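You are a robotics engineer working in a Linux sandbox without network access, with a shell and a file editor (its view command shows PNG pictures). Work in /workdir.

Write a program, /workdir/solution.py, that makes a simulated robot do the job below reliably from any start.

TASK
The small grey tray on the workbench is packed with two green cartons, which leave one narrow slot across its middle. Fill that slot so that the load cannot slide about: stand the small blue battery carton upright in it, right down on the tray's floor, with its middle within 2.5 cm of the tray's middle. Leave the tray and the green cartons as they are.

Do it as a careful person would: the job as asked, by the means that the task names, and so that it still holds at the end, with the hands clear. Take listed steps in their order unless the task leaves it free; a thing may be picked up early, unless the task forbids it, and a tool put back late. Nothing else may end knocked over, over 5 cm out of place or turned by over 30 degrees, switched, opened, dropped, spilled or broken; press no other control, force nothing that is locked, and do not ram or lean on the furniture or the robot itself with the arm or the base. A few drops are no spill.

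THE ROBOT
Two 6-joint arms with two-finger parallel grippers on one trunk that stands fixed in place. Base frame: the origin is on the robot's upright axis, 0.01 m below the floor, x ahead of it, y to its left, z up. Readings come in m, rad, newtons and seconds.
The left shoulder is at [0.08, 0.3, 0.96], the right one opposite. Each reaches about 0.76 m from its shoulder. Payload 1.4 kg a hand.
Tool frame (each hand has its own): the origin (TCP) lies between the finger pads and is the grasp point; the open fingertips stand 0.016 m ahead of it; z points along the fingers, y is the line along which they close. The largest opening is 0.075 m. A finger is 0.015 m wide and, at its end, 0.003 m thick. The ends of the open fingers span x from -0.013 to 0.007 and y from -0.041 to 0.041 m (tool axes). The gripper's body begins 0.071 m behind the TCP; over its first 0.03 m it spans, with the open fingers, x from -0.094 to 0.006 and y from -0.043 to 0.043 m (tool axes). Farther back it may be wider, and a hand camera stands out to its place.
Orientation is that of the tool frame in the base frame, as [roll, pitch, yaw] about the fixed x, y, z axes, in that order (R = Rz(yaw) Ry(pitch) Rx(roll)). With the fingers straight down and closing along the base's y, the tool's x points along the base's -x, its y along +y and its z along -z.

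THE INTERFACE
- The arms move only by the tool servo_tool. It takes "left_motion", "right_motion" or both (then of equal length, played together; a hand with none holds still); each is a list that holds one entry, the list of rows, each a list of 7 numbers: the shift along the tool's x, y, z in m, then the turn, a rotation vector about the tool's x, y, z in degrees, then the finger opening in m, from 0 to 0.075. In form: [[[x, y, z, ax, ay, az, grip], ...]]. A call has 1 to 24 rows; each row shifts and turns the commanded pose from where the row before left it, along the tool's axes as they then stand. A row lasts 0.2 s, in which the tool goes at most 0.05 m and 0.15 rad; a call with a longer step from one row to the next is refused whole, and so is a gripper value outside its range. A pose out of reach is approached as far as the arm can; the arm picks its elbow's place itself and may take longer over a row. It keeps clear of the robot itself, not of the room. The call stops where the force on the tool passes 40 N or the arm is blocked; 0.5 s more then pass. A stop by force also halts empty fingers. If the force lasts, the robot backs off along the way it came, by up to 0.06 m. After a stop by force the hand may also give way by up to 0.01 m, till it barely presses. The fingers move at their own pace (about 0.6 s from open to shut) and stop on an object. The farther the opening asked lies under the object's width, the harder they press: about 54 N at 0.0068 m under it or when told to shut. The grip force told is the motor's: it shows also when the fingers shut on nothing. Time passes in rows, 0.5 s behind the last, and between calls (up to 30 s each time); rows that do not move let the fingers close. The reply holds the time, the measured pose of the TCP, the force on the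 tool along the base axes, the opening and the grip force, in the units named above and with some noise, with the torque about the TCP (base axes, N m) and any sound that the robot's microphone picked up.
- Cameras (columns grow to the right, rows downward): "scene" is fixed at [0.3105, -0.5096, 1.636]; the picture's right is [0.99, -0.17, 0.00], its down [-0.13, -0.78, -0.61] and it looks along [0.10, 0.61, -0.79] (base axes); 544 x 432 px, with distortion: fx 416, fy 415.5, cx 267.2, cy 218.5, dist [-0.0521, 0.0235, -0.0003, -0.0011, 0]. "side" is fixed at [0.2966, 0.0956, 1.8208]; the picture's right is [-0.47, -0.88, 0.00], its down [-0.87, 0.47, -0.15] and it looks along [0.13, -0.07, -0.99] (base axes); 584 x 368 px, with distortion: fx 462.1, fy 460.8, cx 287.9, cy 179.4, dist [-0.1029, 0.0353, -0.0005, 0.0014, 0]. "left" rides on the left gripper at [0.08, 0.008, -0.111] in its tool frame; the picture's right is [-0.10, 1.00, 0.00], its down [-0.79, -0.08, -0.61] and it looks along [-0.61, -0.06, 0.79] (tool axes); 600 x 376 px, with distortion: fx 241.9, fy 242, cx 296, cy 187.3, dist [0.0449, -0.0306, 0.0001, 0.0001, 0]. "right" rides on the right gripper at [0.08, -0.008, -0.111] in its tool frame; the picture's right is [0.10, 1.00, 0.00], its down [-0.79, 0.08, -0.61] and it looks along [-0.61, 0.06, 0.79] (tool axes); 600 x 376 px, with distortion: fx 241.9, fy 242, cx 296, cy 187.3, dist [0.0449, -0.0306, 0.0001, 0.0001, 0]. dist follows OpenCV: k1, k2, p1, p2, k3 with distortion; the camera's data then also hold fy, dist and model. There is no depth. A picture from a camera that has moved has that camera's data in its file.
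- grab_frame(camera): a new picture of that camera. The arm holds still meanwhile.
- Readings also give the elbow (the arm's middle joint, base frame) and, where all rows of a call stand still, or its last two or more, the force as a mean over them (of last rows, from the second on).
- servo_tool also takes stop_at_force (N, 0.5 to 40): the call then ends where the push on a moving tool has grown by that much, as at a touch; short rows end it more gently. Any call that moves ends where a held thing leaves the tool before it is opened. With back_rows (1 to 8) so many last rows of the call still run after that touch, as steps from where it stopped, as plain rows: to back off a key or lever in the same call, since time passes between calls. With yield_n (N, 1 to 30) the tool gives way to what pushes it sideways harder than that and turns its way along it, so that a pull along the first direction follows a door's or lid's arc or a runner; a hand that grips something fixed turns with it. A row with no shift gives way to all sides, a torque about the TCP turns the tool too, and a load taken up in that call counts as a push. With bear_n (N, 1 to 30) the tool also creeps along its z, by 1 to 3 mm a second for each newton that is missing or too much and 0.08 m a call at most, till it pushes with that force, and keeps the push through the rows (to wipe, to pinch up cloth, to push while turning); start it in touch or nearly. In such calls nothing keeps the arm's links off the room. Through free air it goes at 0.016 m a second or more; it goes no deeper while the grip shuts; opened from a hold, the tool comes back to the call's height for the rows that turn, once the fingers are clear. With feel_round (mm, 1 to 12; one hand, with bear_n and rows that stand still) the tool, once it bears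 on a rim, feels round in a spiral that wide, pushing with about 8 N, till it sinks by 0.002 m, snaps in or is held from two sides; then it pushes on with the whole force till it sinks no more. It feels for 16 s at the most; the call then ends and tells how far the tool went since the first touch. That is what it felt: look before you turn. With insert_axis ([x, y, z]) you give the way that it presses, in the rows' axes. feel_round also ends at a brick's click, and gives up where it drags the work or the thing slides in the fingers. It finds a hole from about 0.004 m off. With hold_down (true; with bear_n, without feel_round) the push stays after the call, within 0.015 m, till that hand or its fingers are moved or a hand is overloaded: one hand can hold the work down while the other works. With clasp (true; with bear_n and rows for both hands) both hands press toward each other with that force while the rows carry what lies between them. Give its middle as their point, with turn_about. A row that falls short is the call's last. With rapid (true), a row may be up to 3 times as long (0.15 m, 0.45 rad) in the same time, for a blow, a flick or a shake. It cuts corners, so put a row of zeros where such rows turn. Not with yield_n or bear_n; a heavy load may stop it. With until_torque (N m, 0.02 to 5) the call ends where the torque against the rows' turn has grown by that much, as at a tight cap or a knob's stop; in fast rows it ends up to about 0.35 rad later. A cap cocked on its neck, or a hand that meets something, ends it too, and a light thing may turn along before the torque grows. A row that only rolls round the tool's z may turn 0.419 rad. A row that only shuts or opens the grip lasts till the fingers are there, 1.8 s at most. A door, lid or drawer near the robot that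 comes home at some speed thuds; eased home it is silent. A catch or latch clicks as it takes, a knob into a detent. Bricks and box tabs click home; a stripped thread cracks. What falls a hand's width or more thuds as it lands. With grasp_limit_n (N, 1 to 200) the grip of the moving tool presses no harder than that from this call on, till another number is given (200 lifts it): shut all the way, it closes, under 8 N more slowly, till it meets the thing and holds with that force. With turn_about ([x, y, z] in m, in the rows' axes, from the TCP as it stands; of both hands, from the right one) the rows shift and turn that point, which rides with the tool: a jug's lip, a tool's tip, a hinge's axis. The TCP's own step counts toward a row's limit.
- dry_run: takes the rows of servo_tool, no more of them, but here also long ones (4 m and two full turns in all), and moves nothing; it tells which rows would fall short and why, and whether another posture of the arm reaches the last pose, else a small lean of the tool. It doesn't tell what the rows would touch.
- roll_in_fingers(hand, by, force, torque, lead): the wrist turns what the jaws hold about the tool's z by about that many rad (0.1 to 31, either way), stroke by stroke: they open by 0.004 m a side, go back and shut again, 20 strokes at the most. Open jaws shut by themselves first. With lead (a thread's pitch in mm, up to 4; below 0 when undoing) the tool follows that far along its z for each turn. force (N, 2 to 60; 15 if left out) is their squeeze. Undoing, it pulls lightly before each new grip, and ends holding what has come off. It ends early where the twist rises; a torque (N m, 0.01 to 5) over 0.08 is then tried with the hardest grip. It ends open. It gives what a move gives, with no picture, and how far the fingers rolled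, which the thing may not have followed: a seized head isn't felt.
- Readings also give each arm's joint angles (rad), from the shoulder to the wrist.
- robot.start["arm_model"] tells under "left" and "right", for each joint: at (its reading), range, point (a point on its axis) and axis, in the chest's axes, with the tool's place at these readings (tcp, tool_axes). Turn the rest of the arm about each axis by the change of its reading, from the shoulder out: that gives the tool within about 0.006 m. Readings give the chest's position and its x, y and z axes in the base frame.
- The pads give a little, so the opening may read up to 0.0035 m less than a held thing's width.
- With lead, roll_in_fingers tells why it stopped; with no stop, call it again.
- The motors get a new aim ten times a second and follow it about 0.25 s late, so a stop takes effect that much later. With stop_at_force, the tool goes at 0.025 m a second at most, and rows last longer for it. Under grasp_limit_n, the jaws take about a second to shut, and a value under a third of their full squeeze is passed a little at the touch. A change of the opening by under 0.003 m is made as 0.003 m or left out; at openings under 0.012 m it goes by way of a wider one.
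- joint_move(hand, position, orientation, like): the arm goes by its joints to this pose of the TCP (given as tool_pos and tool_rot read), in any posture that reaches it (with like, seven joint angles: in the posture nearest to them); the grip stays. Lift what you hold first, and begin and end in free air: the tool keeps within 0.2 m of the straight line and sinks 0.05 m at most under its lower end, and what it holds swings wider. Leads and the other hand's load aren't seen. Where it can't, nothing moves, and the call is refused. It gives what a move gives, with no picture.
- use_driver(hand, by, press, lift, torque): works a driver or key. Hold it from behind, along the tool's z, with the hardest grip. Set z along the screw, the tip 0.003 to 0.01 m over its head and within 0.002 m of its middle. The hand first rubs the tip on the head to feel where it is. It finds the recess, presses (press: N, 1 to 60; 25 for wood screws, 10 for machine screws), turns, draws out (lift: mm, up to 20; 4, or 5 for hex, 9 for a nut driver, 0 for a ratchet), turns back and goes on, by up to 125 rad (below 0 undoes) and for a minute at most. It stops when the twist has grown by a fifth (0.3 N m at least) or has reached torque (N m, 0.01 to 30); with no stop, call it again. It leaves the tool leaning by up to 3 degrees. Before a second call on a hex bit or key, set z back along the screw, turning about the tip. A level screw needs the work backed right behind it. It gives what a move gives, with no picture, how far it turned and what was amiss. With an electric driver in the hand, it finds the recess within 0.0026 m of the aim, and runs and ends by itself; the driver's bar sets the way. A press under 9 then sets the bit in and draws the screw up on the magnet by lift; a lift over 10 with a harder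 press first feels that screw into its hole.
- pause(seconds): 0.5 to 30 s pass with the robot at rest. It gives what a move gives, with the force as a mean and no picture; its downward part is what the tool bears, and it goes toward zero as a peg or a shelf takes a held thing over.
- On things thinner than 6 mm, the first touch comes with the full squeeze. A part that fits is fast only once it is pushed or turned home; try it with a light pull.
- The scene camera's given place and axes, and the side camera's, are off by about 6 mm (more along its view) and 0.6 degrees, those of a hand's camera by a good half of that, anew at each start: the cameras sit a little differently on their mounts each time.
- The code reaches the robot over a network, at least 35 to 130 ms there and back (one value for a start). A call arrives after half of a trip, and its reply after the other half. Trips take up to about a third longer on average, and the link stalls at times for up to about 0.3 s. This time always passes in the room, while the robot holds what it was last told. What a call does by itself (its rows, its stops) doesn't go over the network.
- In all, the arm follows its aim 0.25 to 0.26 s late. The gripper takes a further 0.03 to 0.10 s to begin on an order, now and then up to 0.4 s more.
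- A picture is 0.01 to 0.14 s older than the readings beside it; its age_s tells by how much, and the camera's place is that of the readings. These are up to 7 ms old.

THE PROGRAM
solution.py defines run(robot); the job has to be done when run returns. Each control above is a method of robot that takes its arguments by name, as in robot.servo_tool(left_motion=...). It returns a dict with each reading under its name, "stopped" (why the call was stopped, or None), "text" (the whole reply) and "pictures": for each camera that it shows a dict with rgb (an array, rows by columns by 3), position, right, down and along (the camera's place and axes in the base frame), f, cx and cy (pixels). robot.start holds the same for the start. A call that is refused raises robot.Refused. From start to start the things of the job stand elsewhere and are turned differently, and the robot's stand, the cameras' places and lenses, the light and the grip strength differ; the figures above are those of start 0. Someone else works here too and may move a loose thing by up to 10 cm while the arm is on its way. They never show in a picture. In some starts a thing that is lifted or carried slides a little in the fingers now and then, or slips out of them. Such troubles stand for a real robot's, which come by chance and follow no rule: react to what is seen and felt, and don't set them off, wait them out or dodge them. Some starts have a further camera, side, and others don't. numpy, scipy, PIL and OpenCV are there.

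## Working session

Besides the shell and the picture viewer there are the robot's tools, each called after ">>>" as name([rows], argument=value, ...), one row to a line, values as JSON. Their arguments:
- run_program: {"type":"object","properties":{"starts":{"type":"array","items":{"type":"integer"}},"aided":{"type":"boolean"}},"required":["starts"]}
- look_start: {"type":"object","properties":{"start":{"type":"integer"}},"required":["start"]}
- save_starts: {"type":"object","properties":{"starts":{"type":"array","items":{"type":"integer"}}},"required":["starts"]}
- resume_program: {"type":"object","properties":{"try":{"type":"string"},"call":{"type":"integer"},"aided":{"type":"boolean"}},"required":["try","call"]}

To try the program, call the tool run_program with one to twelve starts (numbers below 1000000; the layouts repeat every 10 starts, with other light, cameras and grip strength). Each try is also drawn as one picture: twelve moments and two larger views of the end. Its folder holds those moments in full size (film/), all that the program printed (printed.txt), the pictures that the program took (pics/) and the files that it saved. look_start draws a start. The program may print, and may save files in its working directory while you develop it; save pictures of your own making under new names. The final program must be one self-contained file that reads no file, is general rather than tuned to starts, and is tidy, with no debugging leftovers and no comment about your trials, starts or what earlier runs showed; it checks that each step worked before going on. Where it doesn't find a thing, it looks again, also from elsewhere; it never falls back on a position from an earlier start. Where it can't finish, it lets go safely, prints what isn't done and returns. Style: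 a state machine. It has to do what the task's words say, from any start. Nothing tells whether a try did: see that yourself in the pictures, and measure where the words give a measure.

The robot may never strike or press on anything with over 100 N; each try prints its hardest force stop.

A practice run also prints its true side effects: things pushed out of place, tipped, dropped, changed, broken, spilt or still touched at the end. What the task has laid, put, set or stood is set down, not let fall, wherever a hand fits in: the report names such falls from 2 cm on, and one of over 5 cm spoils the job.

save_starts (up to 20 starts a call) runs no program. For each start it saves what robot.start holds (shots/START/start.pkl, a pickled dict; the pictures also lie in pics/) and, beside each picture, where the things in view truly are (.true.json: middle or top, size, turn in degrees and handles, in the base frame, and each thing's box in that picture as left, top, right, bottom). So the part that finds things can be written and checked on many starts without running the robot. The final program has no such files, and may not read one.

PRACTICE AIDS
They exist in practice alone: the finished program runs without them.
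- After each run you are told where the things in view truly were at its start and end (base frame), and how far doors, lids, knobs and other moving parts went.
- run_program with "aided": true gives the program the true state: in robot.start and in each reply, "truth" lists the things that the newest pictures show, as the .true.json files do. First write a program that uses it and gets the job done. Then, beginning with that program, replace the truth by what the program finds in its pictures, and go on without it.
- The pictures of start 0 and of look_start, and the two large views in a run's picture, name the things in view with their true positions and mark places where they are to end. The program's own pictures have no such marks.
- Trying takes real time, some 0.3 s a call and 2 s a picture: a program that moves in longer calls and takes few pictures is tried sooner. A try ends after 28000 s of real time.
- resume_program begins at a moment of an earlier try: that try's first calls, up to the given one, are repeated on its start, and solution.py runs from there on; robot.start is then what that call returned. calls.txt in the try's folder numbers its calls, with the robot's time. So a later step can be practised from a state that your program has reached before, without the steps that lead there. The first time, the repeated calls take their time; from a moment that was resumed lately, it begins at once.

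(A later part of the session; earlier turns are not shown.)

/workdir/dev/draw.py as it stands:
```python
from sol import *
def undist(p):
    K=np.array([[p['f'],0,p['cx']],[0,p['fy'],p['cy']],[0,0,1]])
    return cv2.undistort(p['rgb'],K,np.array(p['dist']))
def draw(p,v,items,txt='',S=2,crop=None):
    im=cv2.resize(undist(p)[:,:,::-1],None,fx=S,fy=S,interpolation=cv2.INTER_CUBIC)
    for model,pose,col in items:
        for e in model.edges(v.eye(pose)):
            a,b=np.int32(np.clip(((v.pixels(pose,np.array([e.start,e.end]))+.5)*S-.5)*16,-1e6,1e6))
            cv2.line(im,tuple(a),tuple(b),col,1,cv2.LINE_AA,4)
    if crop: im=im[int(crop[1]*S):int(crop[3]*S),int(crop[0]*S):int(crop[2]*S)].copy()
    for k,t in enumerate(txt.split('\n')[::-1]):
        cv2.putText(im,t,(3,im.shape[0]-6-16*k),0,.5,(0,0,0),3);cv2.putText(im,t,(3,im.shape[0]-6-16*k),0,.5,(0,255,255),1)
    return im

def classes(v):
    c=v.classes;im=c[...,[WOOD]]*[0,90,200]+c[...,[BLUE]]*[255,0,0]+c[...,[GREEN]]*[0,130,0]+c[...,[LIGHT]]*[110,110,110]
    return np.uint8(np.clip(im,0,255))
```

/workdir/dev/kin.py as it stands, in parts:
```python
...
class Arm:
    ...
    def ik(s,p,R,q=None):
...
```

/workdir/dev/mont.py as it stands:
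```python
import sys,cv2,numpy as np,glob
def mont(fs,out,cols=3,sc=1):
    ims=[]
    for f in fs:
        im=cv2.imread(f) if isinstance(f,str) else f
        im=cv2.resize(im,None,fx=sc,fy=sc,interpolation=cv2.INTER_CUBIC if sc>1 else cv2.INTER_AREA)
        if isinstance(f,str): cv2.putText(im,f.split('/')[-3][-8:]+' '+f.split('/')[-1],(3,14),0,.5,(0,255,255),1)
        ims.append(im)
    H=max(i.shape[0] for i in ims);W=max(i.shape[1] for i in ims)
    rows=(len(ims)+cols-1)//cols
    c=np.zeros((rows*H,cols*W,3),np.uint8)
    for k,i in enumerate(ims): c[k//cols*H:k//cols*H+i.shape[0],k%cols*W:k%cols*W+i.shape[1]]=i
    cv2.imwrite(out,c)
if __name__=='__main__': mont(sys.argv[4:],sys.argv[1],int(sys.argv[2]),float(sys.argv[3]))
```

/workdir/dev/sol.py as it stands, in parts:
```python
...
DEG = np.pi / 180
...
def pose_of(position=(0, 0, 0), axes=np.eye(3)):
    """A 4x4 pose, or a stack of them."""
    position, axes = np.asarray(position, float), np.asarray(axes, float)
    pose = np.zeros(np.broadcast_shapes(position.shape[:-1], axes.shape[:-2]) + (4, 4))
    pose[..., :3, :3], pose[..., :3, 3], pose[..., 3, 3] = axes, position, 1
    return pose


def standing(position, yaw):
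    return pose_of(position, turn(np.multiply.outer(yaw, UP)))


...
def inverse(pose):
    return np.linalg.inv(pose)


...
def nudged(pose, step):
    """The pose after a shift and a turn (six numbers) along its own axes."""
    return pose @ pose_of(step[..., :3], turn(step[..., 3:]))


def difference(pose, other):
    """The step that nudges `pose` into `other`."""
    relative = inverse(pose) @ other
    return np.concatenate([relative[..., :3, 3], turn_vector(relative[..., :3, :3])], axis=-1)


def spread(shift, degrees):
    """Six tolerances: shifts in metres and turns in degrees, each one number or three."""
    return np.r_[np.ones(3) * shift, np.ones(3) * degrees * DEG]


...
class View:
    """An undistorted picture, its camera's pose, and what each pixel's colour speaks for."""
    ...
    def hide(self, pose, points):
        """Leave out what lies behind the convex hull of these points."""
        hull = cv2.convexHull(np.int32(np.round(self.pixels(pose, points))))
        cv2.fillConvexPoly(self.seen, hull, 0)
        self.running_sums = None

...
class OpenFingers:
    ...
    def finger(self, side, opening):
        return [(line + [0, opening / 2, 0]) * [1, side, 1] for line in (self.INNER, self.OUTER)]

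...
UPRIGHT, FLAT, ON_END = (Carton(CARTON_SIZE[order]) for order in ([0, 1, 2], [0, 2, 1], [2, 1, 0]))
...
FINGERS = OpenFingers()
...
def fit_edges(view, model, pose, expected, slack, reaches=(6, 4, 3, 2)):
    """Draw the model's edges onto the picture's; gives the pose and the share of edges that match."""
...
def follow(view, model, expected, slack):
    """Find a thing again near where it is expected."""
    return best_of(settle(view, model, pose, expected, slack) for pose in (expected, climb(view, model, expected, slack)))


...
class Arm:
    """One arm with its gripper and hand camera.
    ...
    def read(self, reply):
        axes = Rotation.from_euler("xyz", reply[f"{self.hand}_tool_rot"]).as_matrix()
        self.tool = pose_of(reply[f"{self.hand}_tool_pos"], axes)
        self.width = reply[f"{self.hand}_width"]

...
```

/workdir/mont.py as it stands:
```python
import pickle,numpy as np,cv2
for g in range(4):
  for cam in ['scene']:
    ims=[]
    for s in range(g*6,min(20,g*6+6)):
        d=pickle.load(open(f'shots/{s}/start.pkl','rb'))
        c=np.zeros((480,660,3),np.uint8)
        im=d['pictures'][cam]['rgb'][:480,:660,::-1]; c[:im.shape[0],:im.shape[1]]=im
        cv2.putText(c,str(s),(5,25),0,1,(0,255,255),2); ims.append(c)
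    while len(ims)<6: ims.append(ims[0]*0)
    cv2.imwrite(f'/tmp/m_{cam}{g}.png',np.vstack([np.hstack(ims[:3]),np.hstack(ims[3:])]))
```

>>> run_program(starts=[20,21,25])

```text
start 20: the program ran to its end; ended at 62 s after 56 calls; force stops 0; side effects: none; picture: runs/007_start20/film.png
truly, at the start (base frame, m): battery carton middle [0.543, 0.086, 0.89], turned 5.0 degrees; used ball tray top [0.521, 0.195, 0.866], turned 29.0 degrees; soap carton middle [0.482, 0.173, 0.881], turned 119.0 degrees; used ball tray middle [0.521, 0.195, 0.883], turned 29.0 degrees; soap carton middle [0.56, 0.216, 0.881], turned 119.0 degrees; green pulse sensor middle [0.72, 0.314, 0.87], turned -76.0 degrees; blue pulse sensor middle [0.715, 0.368, 0.87], turned -74.0 degrees; yellow pulse sensor middle [0.725, 0.259, 0.87], turned -73.0 degrees; red pulse sensor middle [0.71, 0.423, 0.87], turned -86.0 degrees; cable stirrup handle middle [0.849, 0.356, 0.878], turned -85.0 degrees; one kilo vinyl dumbbell middle [0.77, 0.097, 0.89], turned -77.0 degrees; orange hand gripper handle middle [0.785, 0.498, 0.874], turned to -0.0 degrees (shut 0.0, open 24.0); red table tennis bat middle [0.841, -0.336, 0.874], turned -5.0 degrees
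truly, at the end (base frame, m): battery carton middle [0.519, 0.194, 0.893], turned -62.0 degrees; used ball tray top [0.521, 0.195, 0.866], turned 29.0 degrees; soap carton middle [0.482, 0.173, 0.881], turned 119.0 degrees; used ball tray middle [0.521, 0.195, 0.883], turned 29.0 degrees; soap carton middle [0.56, 0.216, 0.881], turned 119.0 degrees; red pulse sensor middle [0.71, 0.423, 0.87], turned -86.0 degrees; blue pulse sensor middle [0.715, 0.368, 0.87], turned -74.0 degrees; green pulse sensor middle [0.72, 0.314, 0.87], turned -76.0 degrees
truly, parts that move: orange hand gripper handle turns from 0 (shut) to 24 (open) degrees: -0 at the start, -0 to -0 on the way, -0 at the end

start 21: the program ran to its end; ended at 217 s after 256 calls; force stops 0; side effects: pack is still touched; picture: runs/007_start21/film.png
truly, at the start (base frame, m): battery carton middle [0.529, -0.105, 0.888], turned 3.0 degrees; used ball tray top [0.498, 0.067, 0.863], turned -22.0 degrees; soap carton middle [0.457, 0.084, 0.878], turned 68.0 degrees; used ball tray middle [0.498, 0.067, 0.88], turned -22.0 degrees; soap carton middle [0.539, 0.05, 0.878], turned 68.0 degrees; blue pulse sensor middle [0.696, 0.307, 0.867], turned -76.0 degrees; red pulse sensor middle [0.693, 0.362, 0.867], turned -88.0 degrees; green pulse sensor middle [0.699, 0.252, 0.867], turned -78.0 degrees; yellow pulse sensor middle [0.702, 0.197, 0.867], turned -75.0 degrees; cable stirrup handle middle [0.83, 0.29, 0.875], turned -87.0 degrees; orange hand gripper handle middle [0.77, 0.435, 0.871], turned to -0.0 degrees (shut 0.0, open 24.0); red table tennis bat middle [0.797, -0.401, 0.871], turned -7.0 degrees; orange hand gripper middle [0.785, 0.483, 0.871],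 turned -82.0 degrees; one kilo vinyl dumbbell middle [0.742, 0.034, 0.887], turned -79.0 degrees; green tape roll middle [0.808, -0.152, 0.879], turned -87.0 degrees
truly, at the end (base frame, m): battery carton middle [0.491, 0.074, 0.893], turned 67.0 degrees; used ball tray top [0.489, 0.068, 0.863], turned -22.0 degrees; used ball tray middle [0.489, 0.068, 0.88], turned -22.0 degrees; soap carton middle [0.448, 0.084, 0.878], turned 68.0 degrees; soap carton middle [0.531, 0.052, 0.878], turned 68.0 degrees; yellow pulse sensor middle [0.702, 0.197, 0.867], turned -75.0 degrees; one kilo vinyl dumbbell middle [0.742, 0.034, 0.887], turned -79.0 degrees; green pulse sensor middle [0.699, 0.252, 0.867], turned -78.0 degrees; blue pulse sensor middle [0.696, 0.307, 0.867], turned -76.0 degrees; red pulse sensor middle [0.693, 0.362, 0.867], turned -88.0 degrees; cable stirrup handle middle [0.83, 0.29, 0.875], turned -87.0 degrees; green tape roll middle [0.808, -0.152, 0.879], turned -87.0 degrees
truly, parts that move: orange hand gripper handle turns from 0 (shut) to 24 (open) degrees: -0 at the start, -0 to -0 on the way, -0 at the end; bench scale hold key slides from 0 (shut) to 3 (open) mm: -0 at the start, -0 to -0 on the way, -0 at the end; bench scale tare key slides from 0 (shut) to 3 (open) mm: -0 at the start, -0 to -0 on the way, -0 at the end
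gave up

start 25: the program ran to its end; ended at 41 s after 40 calls; force stops 0; side effects: pack is still touched; picture: runs/007_start25/film.png
truly, at the start (base frame, m): battery carton middle [0.592, -0.042, 0.886], turned -2.0 degrees; used ball tray top [0.565, 0.192, 0.862], turned -49.0 degrees; soap carton middle [0.536, 0.225, 0.877], turned 41.0 degrees; used ball tray middle [0.565, 0.192, 0.879], turned -49.0 degrees; soap carton middle [0.594, 0.158, 0.877], turned 41.0 degrees; blue pulse sensor middle [0.762, 0.286, 0.866], turned -82.0 degrees; green pulse sensor middle [0.76, 0.231, 0.866], turned -83.0 degrees; red pulse sensor middle [0.764, 0.341, 0.866], turned -93.0 degrees; yellow pulse sensor middle [0.757, 0.176, 0.866], turned -80.0 degrees; red table tennis bat middle [0.795, -0.428, 0.869], turned -12.0 degrees; green tape roll middle [0.827, -0.182, 0.878], turned -92.0 degrees
truly, at the end (base frame, m): battery carton middle [0.566, 0.19, 0.919], turned 41.0 degrees; used ball tray top [0.565, 0.192, 0.862], turned -49.0 degrees; used ball tray middle [0.565, 0.192, 0.879], turned -49.0 degrees; soap carton middle [0.594, 0.158, 0.877], turned 41.0 degrees; soap carton middle [0.536, 0.225, 0.877], turned 41.0 degrees; yellow pulse sensor middle [0.757, 0.176, 0.866], turned -80.0 degrees; green pulse sensor middle [0.76, 0.231, 0.866], turned -83.0 degrees; blue pulse sensor middle [0.762, 0.286, 0.866], turned -82.0 degrees; red pulse sensor middle [0.764, 0.341, 0.866], turned -93.0 degrees; one kilo vinyl dumbbell middle [0.781, 0.01, 0.885], turned -84.0 degrees; cable stirrup handle middle [0.893, 0.256, 0.874], turned -92.0 degrees; orange hand gripper handle middle [0.848, 0.406, 0.87], turned to -0.0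 degrees (shut 0.0, open 24.0); orange hand gripper middle [0.867, 0.453, 0.87], turned -87.0 degrees
truly, parts that move: bench scale hold key slides from 0 (shut) to 3 (open) mm: -0 at the start, -0 to -0 on the way, -0 at the end; bench scale tare key slides from 0 (shut) to 3 (open) mm: -0 at the start, -0 to -0 on the way, -0 at the end; orange hand gripper handle turns from 0 (shut) to 24 (open) degrees: -0 at the start, -0 to -0 on the way, -0 at the end
stuck tray lost
```

```bash
cd /workdir/runs; cat 007_start20/notes.txt; echo; head -90 007_start21/notes.txt | grep -v held; echo; cat 007_start25/notes.txt
```

```text
  0 == prepare
  2 mount left 0.91 [5.7 -1.7 -3.4 0.0 -0.4 -0.1]
  4 mount right 0.99 [2.7 -0.6 -2.8 -0.1 -0.7 0.1]
  4 == survey
  8 seen 0.93 [516.4 185.6 859.4] 118.56
  8 seen 1.02 [530.9 189.2 855.5] 118.77
  8 seen 1.01 [537.8 71.6 883.1] 5.70
  8 seen 0.99 [554.1 82.1 882.3] 6.23
  8 == plan
  8 option left 34 0.98
  8 == approach
 10 follow 0.93 [10.5 24.8 -11.8 -0.9 2.8 2.2]
 12 follow -0.00 [1.3 -1.0 2.7 0.0 -0.0 0.0]
 12 scan 0.93 [-46.8 -62.2 7.7 -0.4 0.8 3.9]
 12 == plan
 12 option left 38 0.96
 12 == approach
 15 follow 1.03 [-0.6 10.4 -7.7 0.5 -0.8 0.1]
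 17 follow 0.95 [0.5 -5.0 4.6 -0.6 0.5 -0.2]
 17 == grasp
 22 follow 1.02 [0.9 -0.8 3.5 0.0 -0.3 1.1]
 22 grasp miss [-1.6 3.4 -9.1 0.5 0.4 -0.9]
 25 follow 1.04 [0.1 -0.7 -0.8 0.1 0.6 -0.2]
 25 grasp miss [0.4 0.8 1.8 -0.1 -0.5 -0.3]
 26 == lift
 28 held 1.02 [-1.2 0.1 -0.2 0.4 0.5 0.2]
 28 == carry
 30 held 0.85 [-1.7 0.2 -0.0 0.4 0.5 0.2]
 30 follow 0.80 [-10.4 -17.3 -0.5 -5.5 1.3 2.6]
 32 held 0.88 [-1.8 0.2 -0.0 0.4 0.5 0.2]
 32 follow 0.91 [-1.5 -0.3 1.3 -0.2 0.2 -0.1]
 32 == align
 35 held 0.82 [-2.3 0.5 0.2 0.4 0.5 0.2]
 35 follow 0.91 [0.4 1.5 0.3 0.1 -0.0 0.1]
 35    FOOT [0.5 -1.0 35.0 -0.2 -0.3 -0.1] lag -0.25
 37 held 0.85 [-2.3 0.5 0.2 0.5 0.6 0.2]
 37 follow 0.92 [-1.1 1.2 -0.1 -0.1 -0.0 0.0]
 37    FOOT [0.3 -0.8 34.7 0.1 0.0 -0.0] lag -0.55
 39 held 0.84 [-2.1 0.5 0.2 0.5 0.5 0.2]
 39 follow 0.91 [1.1 -0.7 0.1 0.1 -0.0 -0.0]
 39    FOOT [1.4 0.4 34.4 0.1 -0.1 -0.0] lag -2.05
 39 == insert
 41 held 0.66 [-2.8 0.6 0.3 0.5 0.7 0.2]
 41 follow 0.91 [-0.8 1.5 0.3 -0.1 0.1 0.1]
 41    FOOT [0.2 -0.1 26.0 0.1 0.1 0.1] lag -1.97
 41 sunk 8.20
 43 held 0.71 [-2.7 0.6 0.3 0.5 0.6 0.2]
 43 follow 0.88 [0.4 0.9 -0.2 0.1 -0.1 -0.0]
 43    FOOT [-0.4 -1.0 18.0 0.0 0.1 0.1] lag -0.22
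 43 sunk 8.20
 45 held 0.44 [-3.5 0.7 0.4 0.5 0.8 0.2]
 45 follow 0.86 [1.0 -0.3 0.1 0.4 -0.1 0.5]
 45    FOOT [-0.4 -0.2 10.6 -0.1 -0.0 -0.4] lag 2.54
 45 sunk 7.30
 47 held 0.28 [-4.5 0.8 0.7 0.5 1.1 0.2]
 47 follow 0.84 [1.1 1.3 -0.1 -0.5 0.6 -0.7]
 47    FOOT [-1.2 -0.8 1.3 0.4 -0.8 0.6] lag 3.11
 47 sunk 9.40
 49 held 0.29 [-4.3 0.8 0.7 0.5 1.5 0.2]
 49 follow 0.90 [0.2 -0.1 -0.3 0.0 0.1 -0.2]
 49    FOOT [-0.8 -0.7 1.0 0.5 -1.0 0.6] lag 12.61
 49 sunk 0.60
 49 == release
 54 == verify
 55 verify 0.41 0.92 [-14.5 0.7 6.6 0.6 2.2 -2.3]
 56 cpu 5.49

  0 == prepare
  2 mount left 0.97 [0.4 -1.8 1.2 0.2 -0.6 -0.1]
  4 mount right 0.98 [-0.5 1.6 -2.7 -0.1 -0.6 0.1]
  4 == survey
  8 seen 1.02 [495.8 65.8 849.3] 68.44
  8 seen 1.04 [502.5 64.1 855.5] 67.84
  8 seen 1.06 [525.9 -104.0 881.6] -176.96
  8 seen 0.78 [534.0 -110.2 883.0] 3.86
  8 == plan
  8 option right 44 0.93
  8 == approach
 10 follow 0.93 [10.1 -3.7 4.5 0.7 -0.3 -2.4]
 12 follow 0.05 [1.3 -0.9 -1.2 3.6 1.7 -0.4]
 12 scan 0.92 [-54.2 15.4 -2.1 1.4 -0.4 -0.7]
 12 == plan
 12 option right 44 0.93
 12 == approach
 14 follow 0.99 [-21.1 -2.2 3.4 -1.3 0.6 -1.1]
 16 follow 1.04 [-0.3 0.1 0.1 -0.2 0.3 -0.2]
 16 == grasp
 18 follow 1.05 [-0.9 1.0 0.4 0.0 -0.3 -0.2]
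 18 grasp miss [-0.8 -0.9 -1.1 -0.5 -0.1 -0.3]
 19 == lift
 22 == carry
 25 follow 0.88 [4.4 4.8 1.7 1.1 0.6 -2.1]
 27 follow 0.91 [1.7 5.4 1.6 0.0 -0.5 0.6]
 27 == align
 31 follow 0.89 [-0.7 -1.3 0.8 -0.1 0.0 -0.2]
 31    FOOT [-0.2 0.8 36.9 0.0 1.0 0.1] lag -4.80
 39 follow 0.89 [-0.9 -1.9 0.2 0.0 0.0 -0.3]
 39    FOOT [1.3 1.8 36.4 0.2 -0.4 0.4] lag -12.43
 48 follow 0.89 [1.6 2.2 1.0 0.0 -0.1 0.3]
 48    FOOT [-1.2 -1.3 31.7 -0.1 0.3 -0.3] lag -8.39
 57 follow 0.89 [-1.8 -2.3 -0.9 -0.1 -0.0 -0.4]
 57    FOOT [1.4 1.3 36.5 -0.1 -0.4 0.5] lag -3.41
 61 follow 0.90 [0.2 -0.2 -0.4 0.1 0.1 0.0]
 61    FOOT [1.0 0.4 36.5 -0.1 -0.4 0.0] lag -3.76
 61 == insert
 63 follow 0.87 [0.2 0.1 -0.1 -0.1 0.0 -0.0]
 63    FOOT [2.6 -2.1 32.2 -0.2 -0.6 0.0] lag 2.31
 63 sunk 4.40
 65 follow 0.90 [0.6 -0.3 0.7 -0.1 0.7 -0.1]
 65    FOOT [-3.1 0.4 16.6 0.5 -0.1 0.1] lag -2.46
 65 sunk 14.70
 67 follow 0.94 [0.8 1.8 -0.3 -0.0 -0.3 -0.0]
 67    FOOT [0.9 -2.3 18.1 0.0 -4.1 0.1] lag 0.38
 67 sunk 7.20
 69 follow 0.94 [0.2 0.7 -0.5 -0.1 0.0 0.0]
 69    FOOT [-0.4 -1.9 16.0 -0.4 0.1 -0.2] lag 2.61
 69 sunk 7.50
 71 follow 0.91 [-0.1 0.6 -0.0 0.1 0.0 0.1]
 71    FOOT [6.5 -2.4 19.4 -0.8 -3.2 0.2] lag 11.89
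 71 sunk 0.70
 73 follow 0.87 [-0.5 -0.0 0.3 -0.2 0.4 0.1]
 73    FOOT [5.8 -2.5 16.9 -0.4 -0.8 -0.1] lag 22.36
 73 sunk -0.70
 73 == align
 80 follow 0.85 [-1.6 0.3 0.9 -0.1 -0.8 -0.4]
 80    FOOT [0.5 0.2 20.3 0.4 4.5 0.5] lag -15.63
 84 follow 0.85 [-0.8 -1.7 -0.6 0.4 0.1 0.2]
 84    FOOT [-0.8 2.4 36.3 -0.1 0.2 -0.2] lag -14.60
 93 follow 0.86 [0.5 0.6 0.1 -0.1 -0.1 -0.0]
 93    FOOT [0.3 -0.2 31.8 -0.1 -1.6 -0.2] lag -9.51
 96 follow 0.88 [0.3 2.2 -0.5 -0.0 0.2 0.2]
 96    FOOT [-0.2 -2.7 37.4 0.1 -0.3 -0.1] lag -1.04
103 follow 0.88 [0.3 0.2 0.3 0.0 -0.1 0.1]
103    FOOT [-0.0 0.1 34.9 -0.1 0.3 -0.2] lag -2.53
103 == insert
105 follow 0.86 [-0.1 -1.0 0.1 -0.1 -0.1 -0.2]
105    FOOT [0.9 0.9 26.2 0.1 0.1 0.1] lag -2.31

  0 == prepare
  2 mount left 0.97 [3.5 1.6 -8.1 -0.1 -0.7 0.0]
  4 mount right 0.95 [3.9 -0.1 -1.6 -0.1 -0.6 0.1]
  4 == survey
  8 seen 0.95 [569.5 216.3 845.8] 41.01
  8 seen 0.87 [569.8 184.8 855.3] 41.56
  8 seen 1.03 [596.5 -21.6 872.9] 177.78
  8 seen 1.07 [601.0 -54.1 873.0] -1.87
  8 == plan
  8 option left 60 0.63
  8 == approach
 10 follow 1.03 [3.5 16.8 -2.3 -1.6 1.9 -0.4]
 12 follow 0.99 [-1.1 0.6 4.9 -0.0 0.6 0.5]
 12 == grasp
 15 follow 0.86 [0.6 0.6 4.3 -0.3 -1.4 0.0]
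 15 grasp miss [0.8 -1.5 -3.1 0.6 1.4 -0.1]
 18 follow 0.79 [-0.0 0.3 0.3 0.0 -0.0 0.8]
 18 grasp miss [1.1 0.1 0.6 -0.5 -0.1 -1.0]
 19 == lift
 22 held 0.97 [-2.8 0.2 -2.6 0.1 0.7 0.1]
 22 == carry
 25 held 0.51 [-1.4 0.1 -3.6 0.1 2.6 0.1]
 25 follow 0.96 [-8.8 -14.3 2.4 -0.2 2.4 1.4]
 28 held 0.55 [-1.2 0.1 -4.0 0.1 3.5 0.1]
 28 follow 0.93 [-1.5 -1.6 1.7 -0.1 0.2 -0.2]
 28 == align
 34 held 0.58 [-1.4 -0.0 -3.9 0.1 3.2 0.1]
 34 follow 0.91 [-0.8 -0.8 0.2 -0.0 -0.1 -0.4]
 34    FOOT [1.6 0.4 37.3 0.2 0.2 0.4] lag -4.69
 34 == insert
 36 held 0.56 [-1.2 0.0 -4.2 0.2 4.1 0.1]
 36 follow 0.80 [0.1 0.1 -0.0 -0.0 -0.0 -0.2]
 36    FOOT [1.0 -2.4 31.5 -0.3 0.8 0.2] lag 1.12
 36 sunk 5.40
 38 held 0.53 [-2.3 0.1 -3.9 0.1 7.3 0.1]
 38 follow 0.59 [0.3 -0.1 -0.2 -0.0 0.0 -0.3]
 38 scan 0.46 [2.3 1.2 -0.3 -0.2 0.1 -1.0]
 38    FOOT [0.5 -3.7 29.3 -0.8 1.8 0.6] lag 8.22
 38 sunk 2.90
 40 held 0.26 [-5.2 0.1 -2.9 0.1 7.2 0.1]
 40 follow 0.08 [0.4 -0.5 -0.1 0.1 -0.1 0.0]
 40 scan 0.04 [-7.3 4.7 0.2 -0.6 -2.8 -27.4]
 40 cpu 4.77
```

```bash
cd /workdir/dev; cat > logs.py <<'E'
from sol import *
import pickle,glob
import kin
def load(run):
    L=pickle.load(open(f'/workdir/runs/{run}/log.pkl','rb'))
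    for i,(n,k,o) in enumerate(L):
        for c,p in o['pictures'].items():
            p['file']=f'/workdir/runs/{run}/pics/{i:03d}_{c}.png'
    return L
def pic(p):
    p=dict(p);p['rgb']=cv2.imread(p['file'])[:,:,::-1].copy();return p
def toolof(o,h): return pose_of(o[h+'_tool_pos'],Rotation.from_euler('xyz',o[h+'_tool_rot']).as_matrix())
def track(L,h):
    aim=toolof(L[0][2],h)
    for i,(n,k,o) in enumerate(L):
        if h+'_motion' in k:
            for r in k[h+'_motion'][0]: aim=nudged(aim,np.array(r[:6])*spread(1,1))
            if o['stopped']: aim=toolof(o,h)
            yield i,aim,toolof(o,h),o,len(k[h+'_motion'][0])
f=lambda a,w='%5.1f':' '.join(w%x for x in a)
E
python3 - <<'E'
from logs import *
for run,h,lo,hi in(('007_start21','right',26,75),('007_start25','left',24,45)):
    L=load(run);A=kin.Arm(L[0][2],h);q0=None
    for i,aim,tool,o,n in track(L,h):
        if not lo<=i<=hi: continue
        q=np.array(o[h+'_joint angles'])[A.idx]
        qa=A.ik(aim[:3,3],aim[:3,:3],q);qt=A.ik(tool[:3,3],tool[:3,:3],q)
        if q0 is None: q0=q;p0=tool[:3,3]
        print('%3d'%i,n,'aim',f((qa-q0)*1e3,'%4.0f'),'| q',f((q-q0)*1e3,'%4.0f'),'| lag',f((q-qa)*1e3,'%3.0f'),'|',f((aim[:3,3]-p0)*1e3),'|',f((tool[:3,3]-p0)*1e3),'| F',f(o[h+'_force'],'%3.0f'))
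E
```

```text
 26 4 aim    4    5   -6  -13   -1    3 | q    0    0    0    0    0    0 | lag  -4  -5   6  13   1  -3 |   2.0   3.5   0.8 |   0.0   0.0   0.0 | F -10  -7  -4
 28 3 aim   17   -4   56  -67    2    8 | q   13   -2   58  -54    5    7 | lag  -4   2   2  13   3  -1 |  -3.5   8.6 -10.9 |  -4.1   4.3 -14.7 | F  -3  -2  -1
 29 1 aim   19   -7   48  -56   -0    4 | q   16   -2   58  -53    5    6 | lag  -3   5  10   3   5   2 |  -4.8   9.2  -8.0 |  -5.3   5.3 -14.4 | F   5   3  -1
 30 1 aim   19   -6   36  -45   -0    4 | q   14   -2   38  -32    5    6 | lag  -5   4   2  13   5   2 |  -4.8   9.2  -5.3 |  -5.2   4.7 -10.1 | F  -6  -3  -2
 32 1 aim   14  -24   77  -83  -10    7 | q   11   -5   70  -65    0    6 | lag  -3  19  -7  18  10  -1 |  -4.4   8.1  -5.4 |  -4.4   4.1 -15.5 | F  -1   0  -1
 33 1 aim   15  -25   61  -66  -10    7 | q   13   -5   68  -65    0    6 | lag  -2  20   7   1  10  -1 |  -4.5   8.2  -0.9 |  -5.0   5.0 -14.9 | F  -1   0  -3
 34 1 aim   13  -22   40  -48  -10    6 | q   14   -5   45  -39    0    6 | lag   1  17   5   9  10   0 |  -3.9   7.9   3.0 |  -5.8   4.7 -10.1 | F  -6  -4  -4
 35 1 aim    8  -34   67  -75  -19    7 | q   11   -9   58  -56   -9    6 | lag   3  25  -9  19  10  -1 |  -2.8   6.7   3.0 |  -4.5   5.2  -9.9 | F   5   3  -1
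 36 1 aim    8  -35   74  -83  -14   13 | q   11  -17   77  -72   -9    7 | lag   3  18   3  11   5  -6 |  -2.3   6.5   1.9 |  -5.1   4.7 -10.8 | F   2   2  -1
 37 1 aim    7  -33   70  -81  -15   11 | q    9  -16   75  -68   -9    7 | lag   2  17   5  13   6  -4 |  -1.5   6.1   1.8 |  -4.9   4.6 -10.6 | F  -7  -4  -4
 38 1 aim    6  -31   67  -79  -15   11 | q    9  -16   75  -70   -9    7 | lag   3  15   8   9   6  -4 |  -0.9   5.8   1.8 |  -4.4   3.9 -10.6 | F  -7  -4  -4
 40 1 aim    4  -27   61  -79  -12   14 | q    7  -17   59  -61   -9   13 | lag   3  10  -2  18   3  -1 |   0.7   5.1   1.8 |  -2.6   4.0  -5.7 | F   5   2   2
 41 1 aim    4  -24   70  -78   -7   10 | q    6  -16   66  -65   -7    9 | lag   2   8  -4  13   0  -1 |  -0.1   3.5  -3.5 |  -2.1   2.3  -8.5 | F   1   0  -1
 42 1 aim    6  -27   85  -91   -6   12 | q    6  -17   91  -82   -6   11 | lag   0  10   6   9   0  -1 |  -1.1   4.0  -6.0 |  -3.5   2.0 -14.4 | F   1   0  -1
 43 1 aim    6  -27   72  -77   -6   11 | q    6  -16   80  -67   -6   11 | lag   0  11   8  10   0  -0 |  -1.0   3.9  -2.5 |  -4.4   1.0 -13.2 | F  -7  -5  -4
 44 1 aim    7  -30   67  -73   -0    8 | q    4  -16   75  -61    0    9 | lag  -3  14   8  12   0   1 |  -0.6   3.8  -0.3 |  -3.1   0.4 -11.6 | F  -7  -5  -4
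 45 1 aim   10  -24   58  -70    2   11 | q    9  -16   59  -53    1    9 | lag  -1   8   1  17  -1  -2 |  -0.8   5.8  -0.3 |  -3.4   2.5  -7.3 | F  -6  -4  -4
 46 1 aim   11  -24   73  -85    2   11 | q    6  -17   72  -70    1    9 | lag  -5   7  -1  15  -1  -2 |  -0.8   5.8  -3.9 |  -1.5   2.2  -9.2 | F   4   4   0
 47 1 aim   14  -30   90  -97    4   13 | q   11  -17   89  -81    3   11 | lag  -3  13  -1  16  -1  -2 |  -2.6   6.6  -5.7 |  -4.2   3.0 -14.1 | F  11   6   2
 49 1 aim   15  -31   74  -79    1   10 | q   13  -17   86  -70    5    7 | lag  -2  14  12   9   4  -3 |  -3.7   7.1  -1.3 |  -5.9   2.7 -14.3 | F   5   2  -0
 50 1 aim   17  -20   37  -54    2   11 | q   16  -17   59  -54    7    9 | lag  -1   3  22   0   5  -2 |  -2.7   9.3   3.2 |  -5.2   5.4  -6.9 | F   4   1  -1
 51 1 aim   13  -13   36  -55   -8    9 | q   14  -17   51  -49    0   11 | lag   1  -4  15   6   8   2 |  -1.9   9.0   0.4 |  -5.6   6.2  -4.0 | F   5   3   0
 52 1 aim   11  -10   53  -75   -9    7 | q   11  -16   56  -60   -4    6 | lag  -0  -6   3  15   5  -1 |  -0.7   8.4  -5.4 |  -3.1   5.6  -5.3 | F  -9  -5  -3
 53 1 aim   11  -23   93 -102   -9    7 | q   11  -21  103  -96   -6    9 | lag  -0   2  10   6   3   2 |  -2.8   7.0  -9.8 |  -5.0   4.3 -15.5 | F  -5  -3   0
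 54 1 aim   11  -23   70  -79   -9    7 | q   14  -21   93  -79   -4    9 | lag   3   2  23   0   5   2 |  -2.7   6.9  -4.1 |  -7.4   5.3 -13.2 | F  -2  -2  -2
 55 1 aim    6  -14   41  -57  -13    3 | q    9  -19   54  -51   -9    6 | lag   3  -5  13   6   4   3 |  -0.0   5.8  -0.6 |  -3.7   4.3  -3.3 | F -10  -6  -3
 56 2 aim    8  -18   73  -86  -11    4 | q    9  -19   82  -77   -7    6 | lag   1  -1   9   9   4   2 |  -1.1   6.2  -7.1 |  -4.2   3.7 -10.5 | F   7   6   1
 58 1 aim    7  -17   73  -89   -6   11 | q    7  -19   82  -79   -7   11 | lag  -0  -2   9  10  -1  -0 |   0.1   5.7  -7.1 |  -3.7   3.6 -11.2 | F  -5  -4  -1
 59 1 aim    6  -15   69  -87   -7   10 | q    7  -19   82  -79   -6   11 | lag   1  -4  13   8   1   1 |   0.8   5.4  -7.1 |  -3.7   3.8 -10.9 | F   1  -0   0
 60 1 aim    4  -13   65  -85   -8    9 | q    6  -19   82  -79   -7   11 | lag   2  -6  17   6   1   2 |   1.7   5.0  -7.1 |  -3.2   3.1 -10.9 | F  -5  -2  -3
 62 3 aim    4   -6   92 -110   -5    7 | q    6  -11   86  -95   -4    9 | lag   2  -5  -6  15   1   2 |   1.6   4.3 -17.6 |  -0.5   3.7 -15.3 | F  -3  -0  -1
 64 3 aim    6   -9  130 -136   -3    7 | q    6   -7  131 -119   -4    7 | lag  -0   2   1  17  -1  -0 |  -1.2   3.1 -27.5 |  -4.0   1.1 -30.0 | F   2   2   0
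 66 3 aim   12    4  147 -169    9    8 | q    9    2  141 -145    5    7 | lag  -3  -2  -6  24  -4  -1 |  -0.1   5.9 -37.6 |  -2.7   2.9 -37.2 | F  -8  -6  -2
 68 5 aim   29   73   31  -56   48   -0 | q   27   54   54  -65   45    0 | lag  -2 -19  23  -9  -3   0 |  -1.6   8.6 -47.3 |  -3.1   5.9 -44.7 | F -10  -6  -2
 70 3 aim   30   75   67  -93   40    1 | q   28   54   70 -102   38    2 | lag  -2 -21   3  -9  -2   1 |  -3.2   9.5 -57.3 |  -1.3  10.4 -45.4 | F  -9  -7  -1
 72 4 aim   33  112   15  -22   56   -3 | q   30   80   12  -49   45    2 | lag  -3 -32  -3 -27 -11   5 |  -7.1   5.9 -67.1 |  -0.9  10.9 -44.7 | F   0   0   2
 74 4 aim   32   98  -42   65   56   -4 | q   30   80  -19   35   57   -3 | lag  -2 -18  23 -30   1   1 | -11.0   2.2 -47.9 |  -8.3   2.7 -43.1 | F -10  -7  -4
 75 4 aim   31   88  -79   78   43   -3 | q   30   91  -63   82   59   -5 | lag  -1   3  16   4  16  -2 |  -7.5   6.6 -30.3 |  -9.1   1.7 -37.8 | F -12  -8  -4
 24 1 aim   -4  -10   -5   -0   14    1 | q    0    0    0    0    0    0 | lag   4  10   5   0 -14  -1 |   1.4   3.3   6.4 |   0.0   0.0   0.0 | F   5  -4   1
 26 4 aim  -84  130 -148  -38  -42  -62 | q  -81  117 -119  -38  -44  -63 | lag   3 -13  29  -0  -2  -1 |  44.1  19.8 -12.6 |  37.8  20.5 -16.0 | F  -7   3  -1
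 27 1 aim  -78  158 -181  -26  -39  -54 | q  -79  145 -154  -36  -44  -61 | lag  -1 -13  27 -10  -5  -7 |  48.3  14.9 -15.5 |  44.4  16.2 -18.0 | F  -6   2  -2
 29 3 aim  -73  158 -128  -84  -42  -61 | q  -75  152 -135  -63  -44  -58 | lag  -2  -6  -7  21  -2   3 |  46.2  12.6 -28.3 |  43.9  14.6 -25.7 | F   0  -0   1
 30 1 aim  -74  156 -103 -115  -46  -69 | q  -75  152 -100  -97  -51  -65 | lag  -1  -4   3  18  -5   4 |  45.5  13.0 -33.5 |  42.5  14.7 -33.9 | F   3  -3   1
 31 1 aim  -74  154 -113 -103  -46  -69 | q  -75  152 -102  -96  -51  -65 | lag  -1  -2  11   7  -5   4 |  45.9  12.8 -30.5 |  42.3  14.6 -34.0 | F  -3   2  -2
 32 1 aim  -74  153 -124  -91  -46  -69 | q  -75  152 -105  -89  -51  -65 | lag  -1  -1  19   2  -5   4 |  46.4  12.5 -27.3 |  42.1  14.8 -33.3 | F  -4   2  -2
 33 1 aim  -73  155 -137  -79  -46  -68 | q  -75  152 -121  -75  -51  -65 | lag  -2  -3  16   4  -5   3 |  47.1  11.8 -24.8 |  43.3  14.2 -29.5 | F  -4   4  -2
 35 3 aim  -69  157  -91 -135  -45  -72 | q  -72  154  -95 -120  -51  -72 | lag  -3  -3  -4  15  -6   0 |  45.5  10.2 -36.0 |  44.2  12.0 -34.9 | F   1  -1   1
 37 3 aim  -63  154  -36 -200  -32  -86 | q  -63  150  -51 -197  -19  -91 | lag  -0  -4 -15   3  13  -5 |  42.5  10.3 -46.0 |  45.2  11.4 -37.8 | F   4  -2   4
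 39 3 aim  -53  150   37 -300   -6 -123 | q  -56  134   21 -316   14 -119 | lag  -3 -16 -16 -16  20   4 |  38.6  10.9 -56.1 |  45.1  12.3 -39.2 | F   3  -2   4
```

```bash
cd /workdir; python3 dev/mont.py /tmp/a.png 2 1 runs/007_start25/pics/0{34,38,40}_left.png runs/007_start21/pics/0{63,65,67}_right.png
```

```text
[ WARN:0@0.008] global loadsave.cpp:275 findDecoder imread_('runs/007_start25/pics/034_left.png'): can't open/read file: check file path/integrity
Traceback (most recent call last):
  File "/workdir/dev/mont.py", line 14, in <module>
    if __name__=='__main__': mont(sys.argv[4:],sys.argv[1],int(sys.argv[2]),float(sys.argv[3]))
                             ~~~~^^^^^^^^^^^^^^^^^^^^^^^^^^^^^^^^^^^^^^^^^^^^^^^^^^^^^^^^^^^^^^
  File "/workdir/dev/mont.py", line 6, in mont
    im=cv2.resize(im,None,fx=sc,fy=sc,interpolation=cv2.INTER_CUBIC if sc>1 else cv2.INTER_AREA)
cv2.error: OpenCV(4.12.0) /io/opencv/modules/imgproc/src/resize.cpp:4208: error: (-215:Assertion failed) !ssize.empty() in function 'resize'
```

View /tmp/a.png

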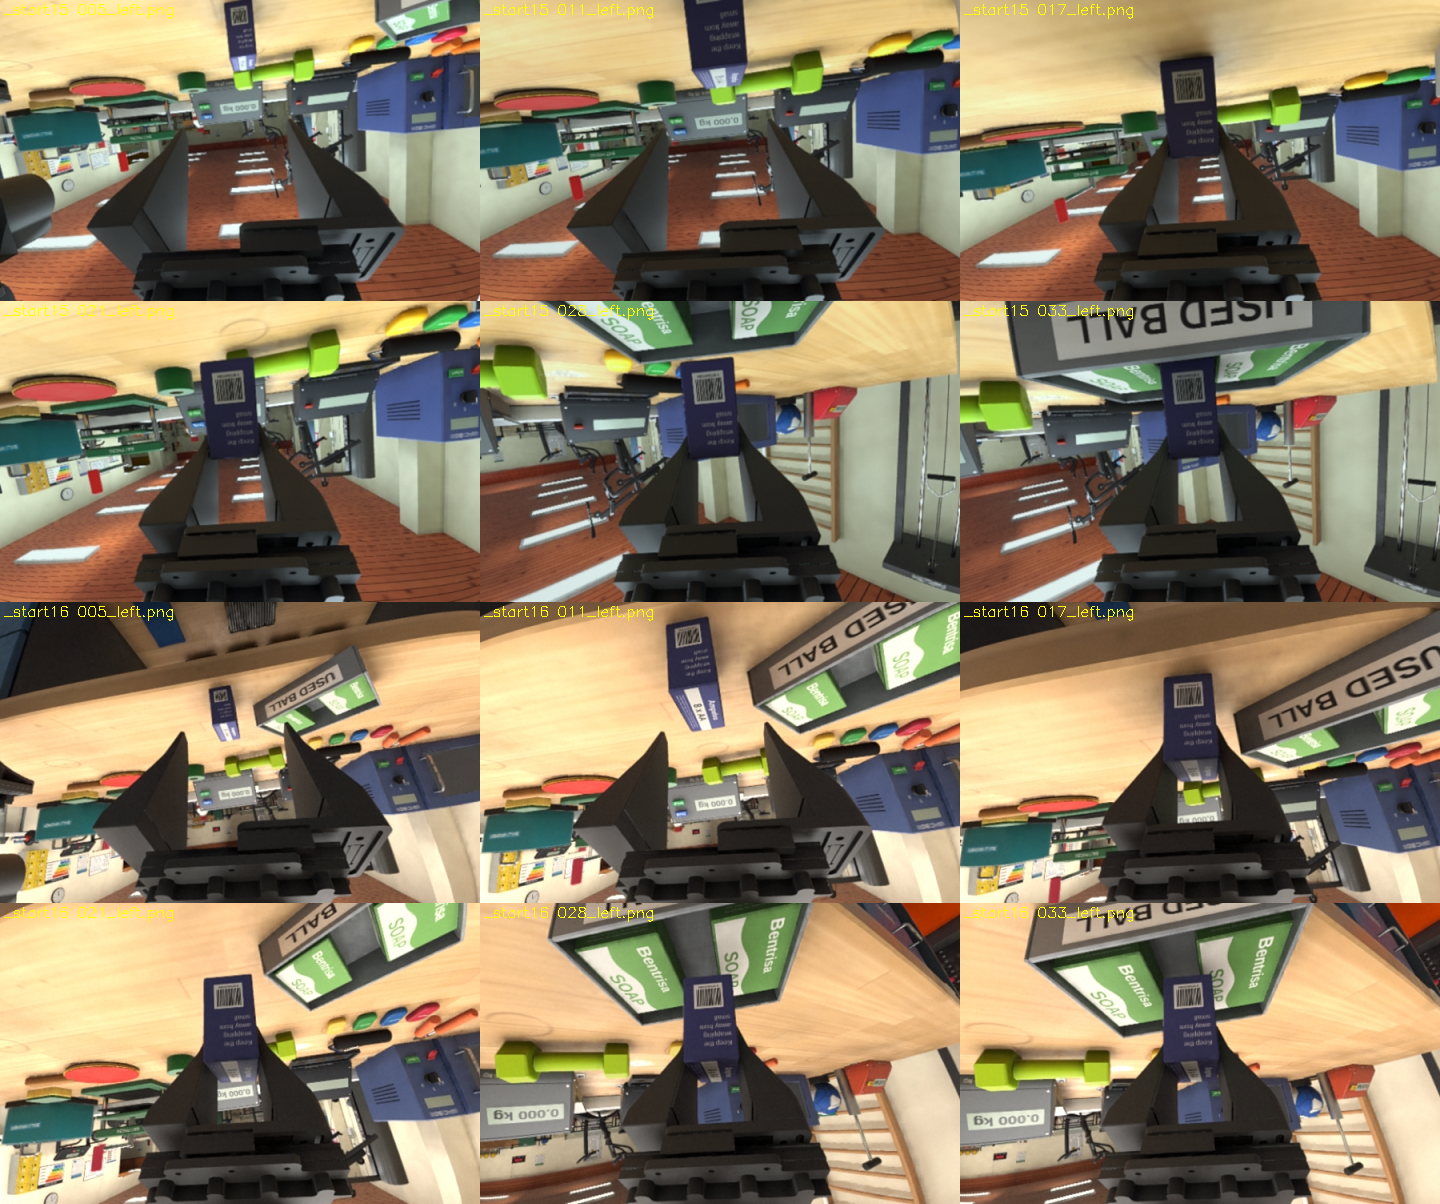

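```bash
cd /workdir; ls runs/007_start25/pics/*.png | xargs -n1 basename | tr '\n' ' '; echo; ls runs/007_start21/pics/*.png | xargs -n1 basename | tr '\n' ' '; tail -5 runs/007_start25/calls.txt | cut -c1-150; df -h . | tail -1
```

```text
000_left.png 000_right.png 000_scene.png 000_side.png 002_left.png 004_right.png 008_scene.png 009_side.png 012_left.png 014_left.png 017_left.png 021_left.png 026_left.png 030_left.png 033_left.png 040_left.png 042_left.png 044_left.png 047_left.png 
000_left.png 000_right.png 000_scene.png 000_side.png 002_left.png 004_right.png 008_scene.png 009_side.png 012_right.png 014_right.png 016_right.png 018_right.png 021_right.png 026_right.png 030_right.png 032_right.png 037_right.png 046_right.png 056_right.png 067_right.png 071_right.png 073_right.png 076_right.png 078_right.png 080_right.png 083_right.png 085_right.png 093_right.png 098_right.png 108_right.png 111_right.png 119_right.png 121_right.png 124_right.png 126_right.png 128_right.png 130_right.png 139_right.png 143_right.png 148_right.png 150_right.png 152_right.png 154_right.png 156_right.png 159_right.png 161_right.png 169_right.png 173_right.png 183_right.png 186_right.png 193_right.png 196_right.png 198_right.png 201_right.png 203_right.png 205_right.png 207_right.png 211_right.png 216_right.png 221_right.png 227_right.png 230_right.png 232_right.png 234_right.png 237_right.png 239_right.png 241_right.png 243_right.png 245_right.png 255_right.png 258_right.png 261_right.png 266_right.png 268_right.png 276_right.png 279_right.png 281_right.png 283_right.png 285_right.png 287_right.png 36 38.1 s grab_frame
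37 39.4 s servo_tool
38 39.5 s grab_frame
39 41.1 s servo_tool
40 41.2 s grab_frame
/dev/vda        252G  2.0G   80G   3% /
```

```bash
cd /workdir/dev; python3 - <<'E'
s=open('logs.py').read()
s=s.replace("""    for i,(n,k,o) in enumerate(L):
        for c,p in o['pictures'].items():
            p['file']=f'/workdir/runs/{run}/pics/{i:03d}_{c}.png'
""","""    fs=iter(sorted(x for x in glob.glob(f'/workdir/runs/{run}/pics/*.png') if '/000_' not in x))
    for i,(n,k,o) in enumerate(L):
        for c,p in o['pictures'].items():
            p['file']=next(fs) if i else f'/workdir/runs/{run}/pics/000_{c}.png'
""")
s+='''
if __name__=='__main__':
    import sys
    from mont import mont
    ims=[]
    for a in sys.argv[3:]:
        run,idx=a.split(':');L=load(run)
        ims+=[p['file'] for i in idx.split(',') for p in L[int(i)][2]['pictures'].values()]
    mont(ims,'/tmp/a.png',int(sys.argv[1]),float(sys.argv[2]))
'''
open('logs.py','w').write(s)
E
rm /tmp/a.png; python3 logs.py 3 .7 007_start25:34,38,40 007_start21:63,65,67
```

```text
(no output)
```

View /tmp/a.png

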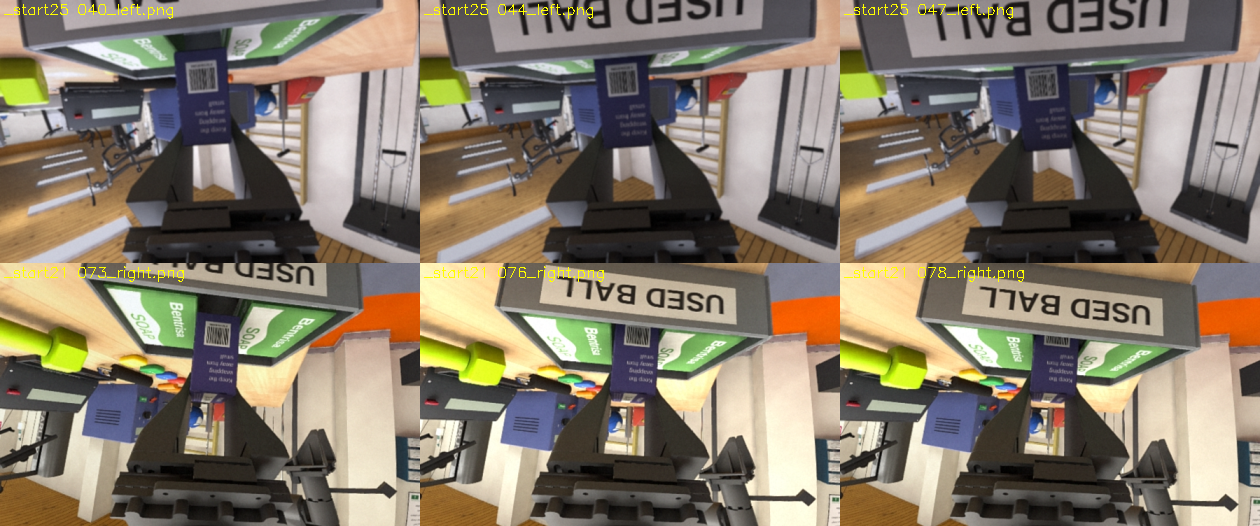

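```bash
cd /workdir/dev; cat > t_chan.py <<'E'
from draw import *
import pickle
W=[(-.5,-1,1.5),(0,-1.4,1),(0,-1.7,1),(0,-2,1),(0,-2.1,1.5),(0,-2.5,1.5),(-.2,-2,1.5)]
res={}
for s in [10,11,13,14,15,16,17,18,19]:
    h,log=pickle.load(open(f'../runs/006_start{s}/log.pkl','rb'));mount=None;T={};held=None
    for tag,r in log:
        T.update({t['name']:t for t in r.get('truth',[]) if 'centre' in t})
        if 'time' in r: d=r;continue
        p=r['pictures'][h];tool=pose_of(d[h+'_tool_pos'],Rotation.from_euler('xyz',d[h+'_tool_rot']).as_matrix())
        if mount is None:
            v=View(p);fp,m=fit_edges(v,FINGERS,tool,tool,spread(.004,.3),(20,12,6,3,2));mount=inverse(fp)@v.pose
        if tag not in('pre2','g','lift','hover','hover2','hover3'): continue
        v=View(p,tool@mount)
        for side in (-1, 1): v.hide(tool, np.vstack(FINGERS.finger(side, d[h+'_width'])))
        b=T['battery carton']
        if tag in('pre2','g'): P=follow(v,UPRIGHT,standing(b['centre'],b['yaw']*DEG),spread(.012,3)).pose;held=inverse(tool)@P
        elif tag=='lift': P=follow(v,UPRIGHT,tool@held,spread(.006,3)).pose;held=inverse(tool)@P
        else: P=tool@held
        rgb=np.float32(undist(p));lev=np.median(rgb[...,1]/np.maximum(v.channels[...,0],1e-3))
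        o=[]
        for w in W:
            v.channels[...,1]=rgb@np.array(w)/lev
            q,m=fit_edges(v,UPRIGHT,P,P,spread([0.003, 0.0002, 0.004], [0.1, 3, 0.1]));e=difference(P,q)/spread(.001,1)
            o.append([m,abs(e[0]),abs(e[2]),abs(e[4])])
        res.setdefault('hover' if 'hover' in tag else 'other',[]).append(o)
        if tag=='hover2': print(s,' '.join('%.2f/%.1f'%(x[0],x[3]) for x in o))
np.set_printoptions(precision=2,suppress=True,linewidth=200)
for k,v in res.items(): print(k);print(np.mean(v,0).T);print(np.min(v,0)[:,0])
E
python3 t_chan.py
```

```text
10 0.98/0.0 0.97/0.1 0.96/0.1 0.96/0.1 0.97/0.1 0.96/0.0 0.97/0.1
11 0.94/0.4 0.93/0.5 0.93/0.5 0.93/0.6 0.93/0.5 0.93/0.5 0.93/0.5
13 0.98/0.8 0.98/0.8 0.95/0.5 0.96/0.5 0.98/1.3 0.98/1.2 0.98/1.2
14 0.88/0.4 1.00/0.0 1.00/0.0 1.00/0.1 1.00/0.0 1.00/0.1 1.00/0.0
15 0.71/1.1 0.70/0.3 0.89/1.5 0.90/2.1 0.72/0.1 0.89/1.8 0.78/0.5
16 0.79/0.1 0.82/0.3 0.84/0.4 0.81/0.5 0.85/0.3 0.82/0.4 0.84/0.4
17 0.91/2.1 0.70/4.4 0.66/4.4 0.64/4.5 0.70/4.3 0.68/4.4 0.69/4.4
18 0.80/0.1 0.84/1.7 0.89/1.7 0.88/1.6 0.83/1.7 0.88/1.8 0.84/1.7
19 0.58/2.3 0.67/2.5 0.69/2.6 0.69/2.6 0.70/2.6 0.71/2.6 0.71/2.6
other
[[0.95 0.94 0.94 0.94 0.95 0.94 0.95]
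 [0.08 0.42 0.46 0.48 0.43 0.46 0.44]
 [0.09 0.3  0.38 0.41 0.3  0.38 0.37]
 [0.18 0.37 0.47 0.5  0.37 0.47 0.46]]
[0.72 0.74 0.71 0.75 0.76 0.77 0.77]
hover
[[0.85 0.85 0.87 0.87 0.86 0.87 0.86]
 [0.33 0.68 0.59 0.57 0.7  0.57 0.73]
 [0.76 0.73 0.74 0.81 0.76 0.81 0.77]
 [0.74 0.99 1.12 1.21 1.01 1.22 1.04]]
[0.58 0.65 0.66 0.64 0.68 0.68 0.69]
```

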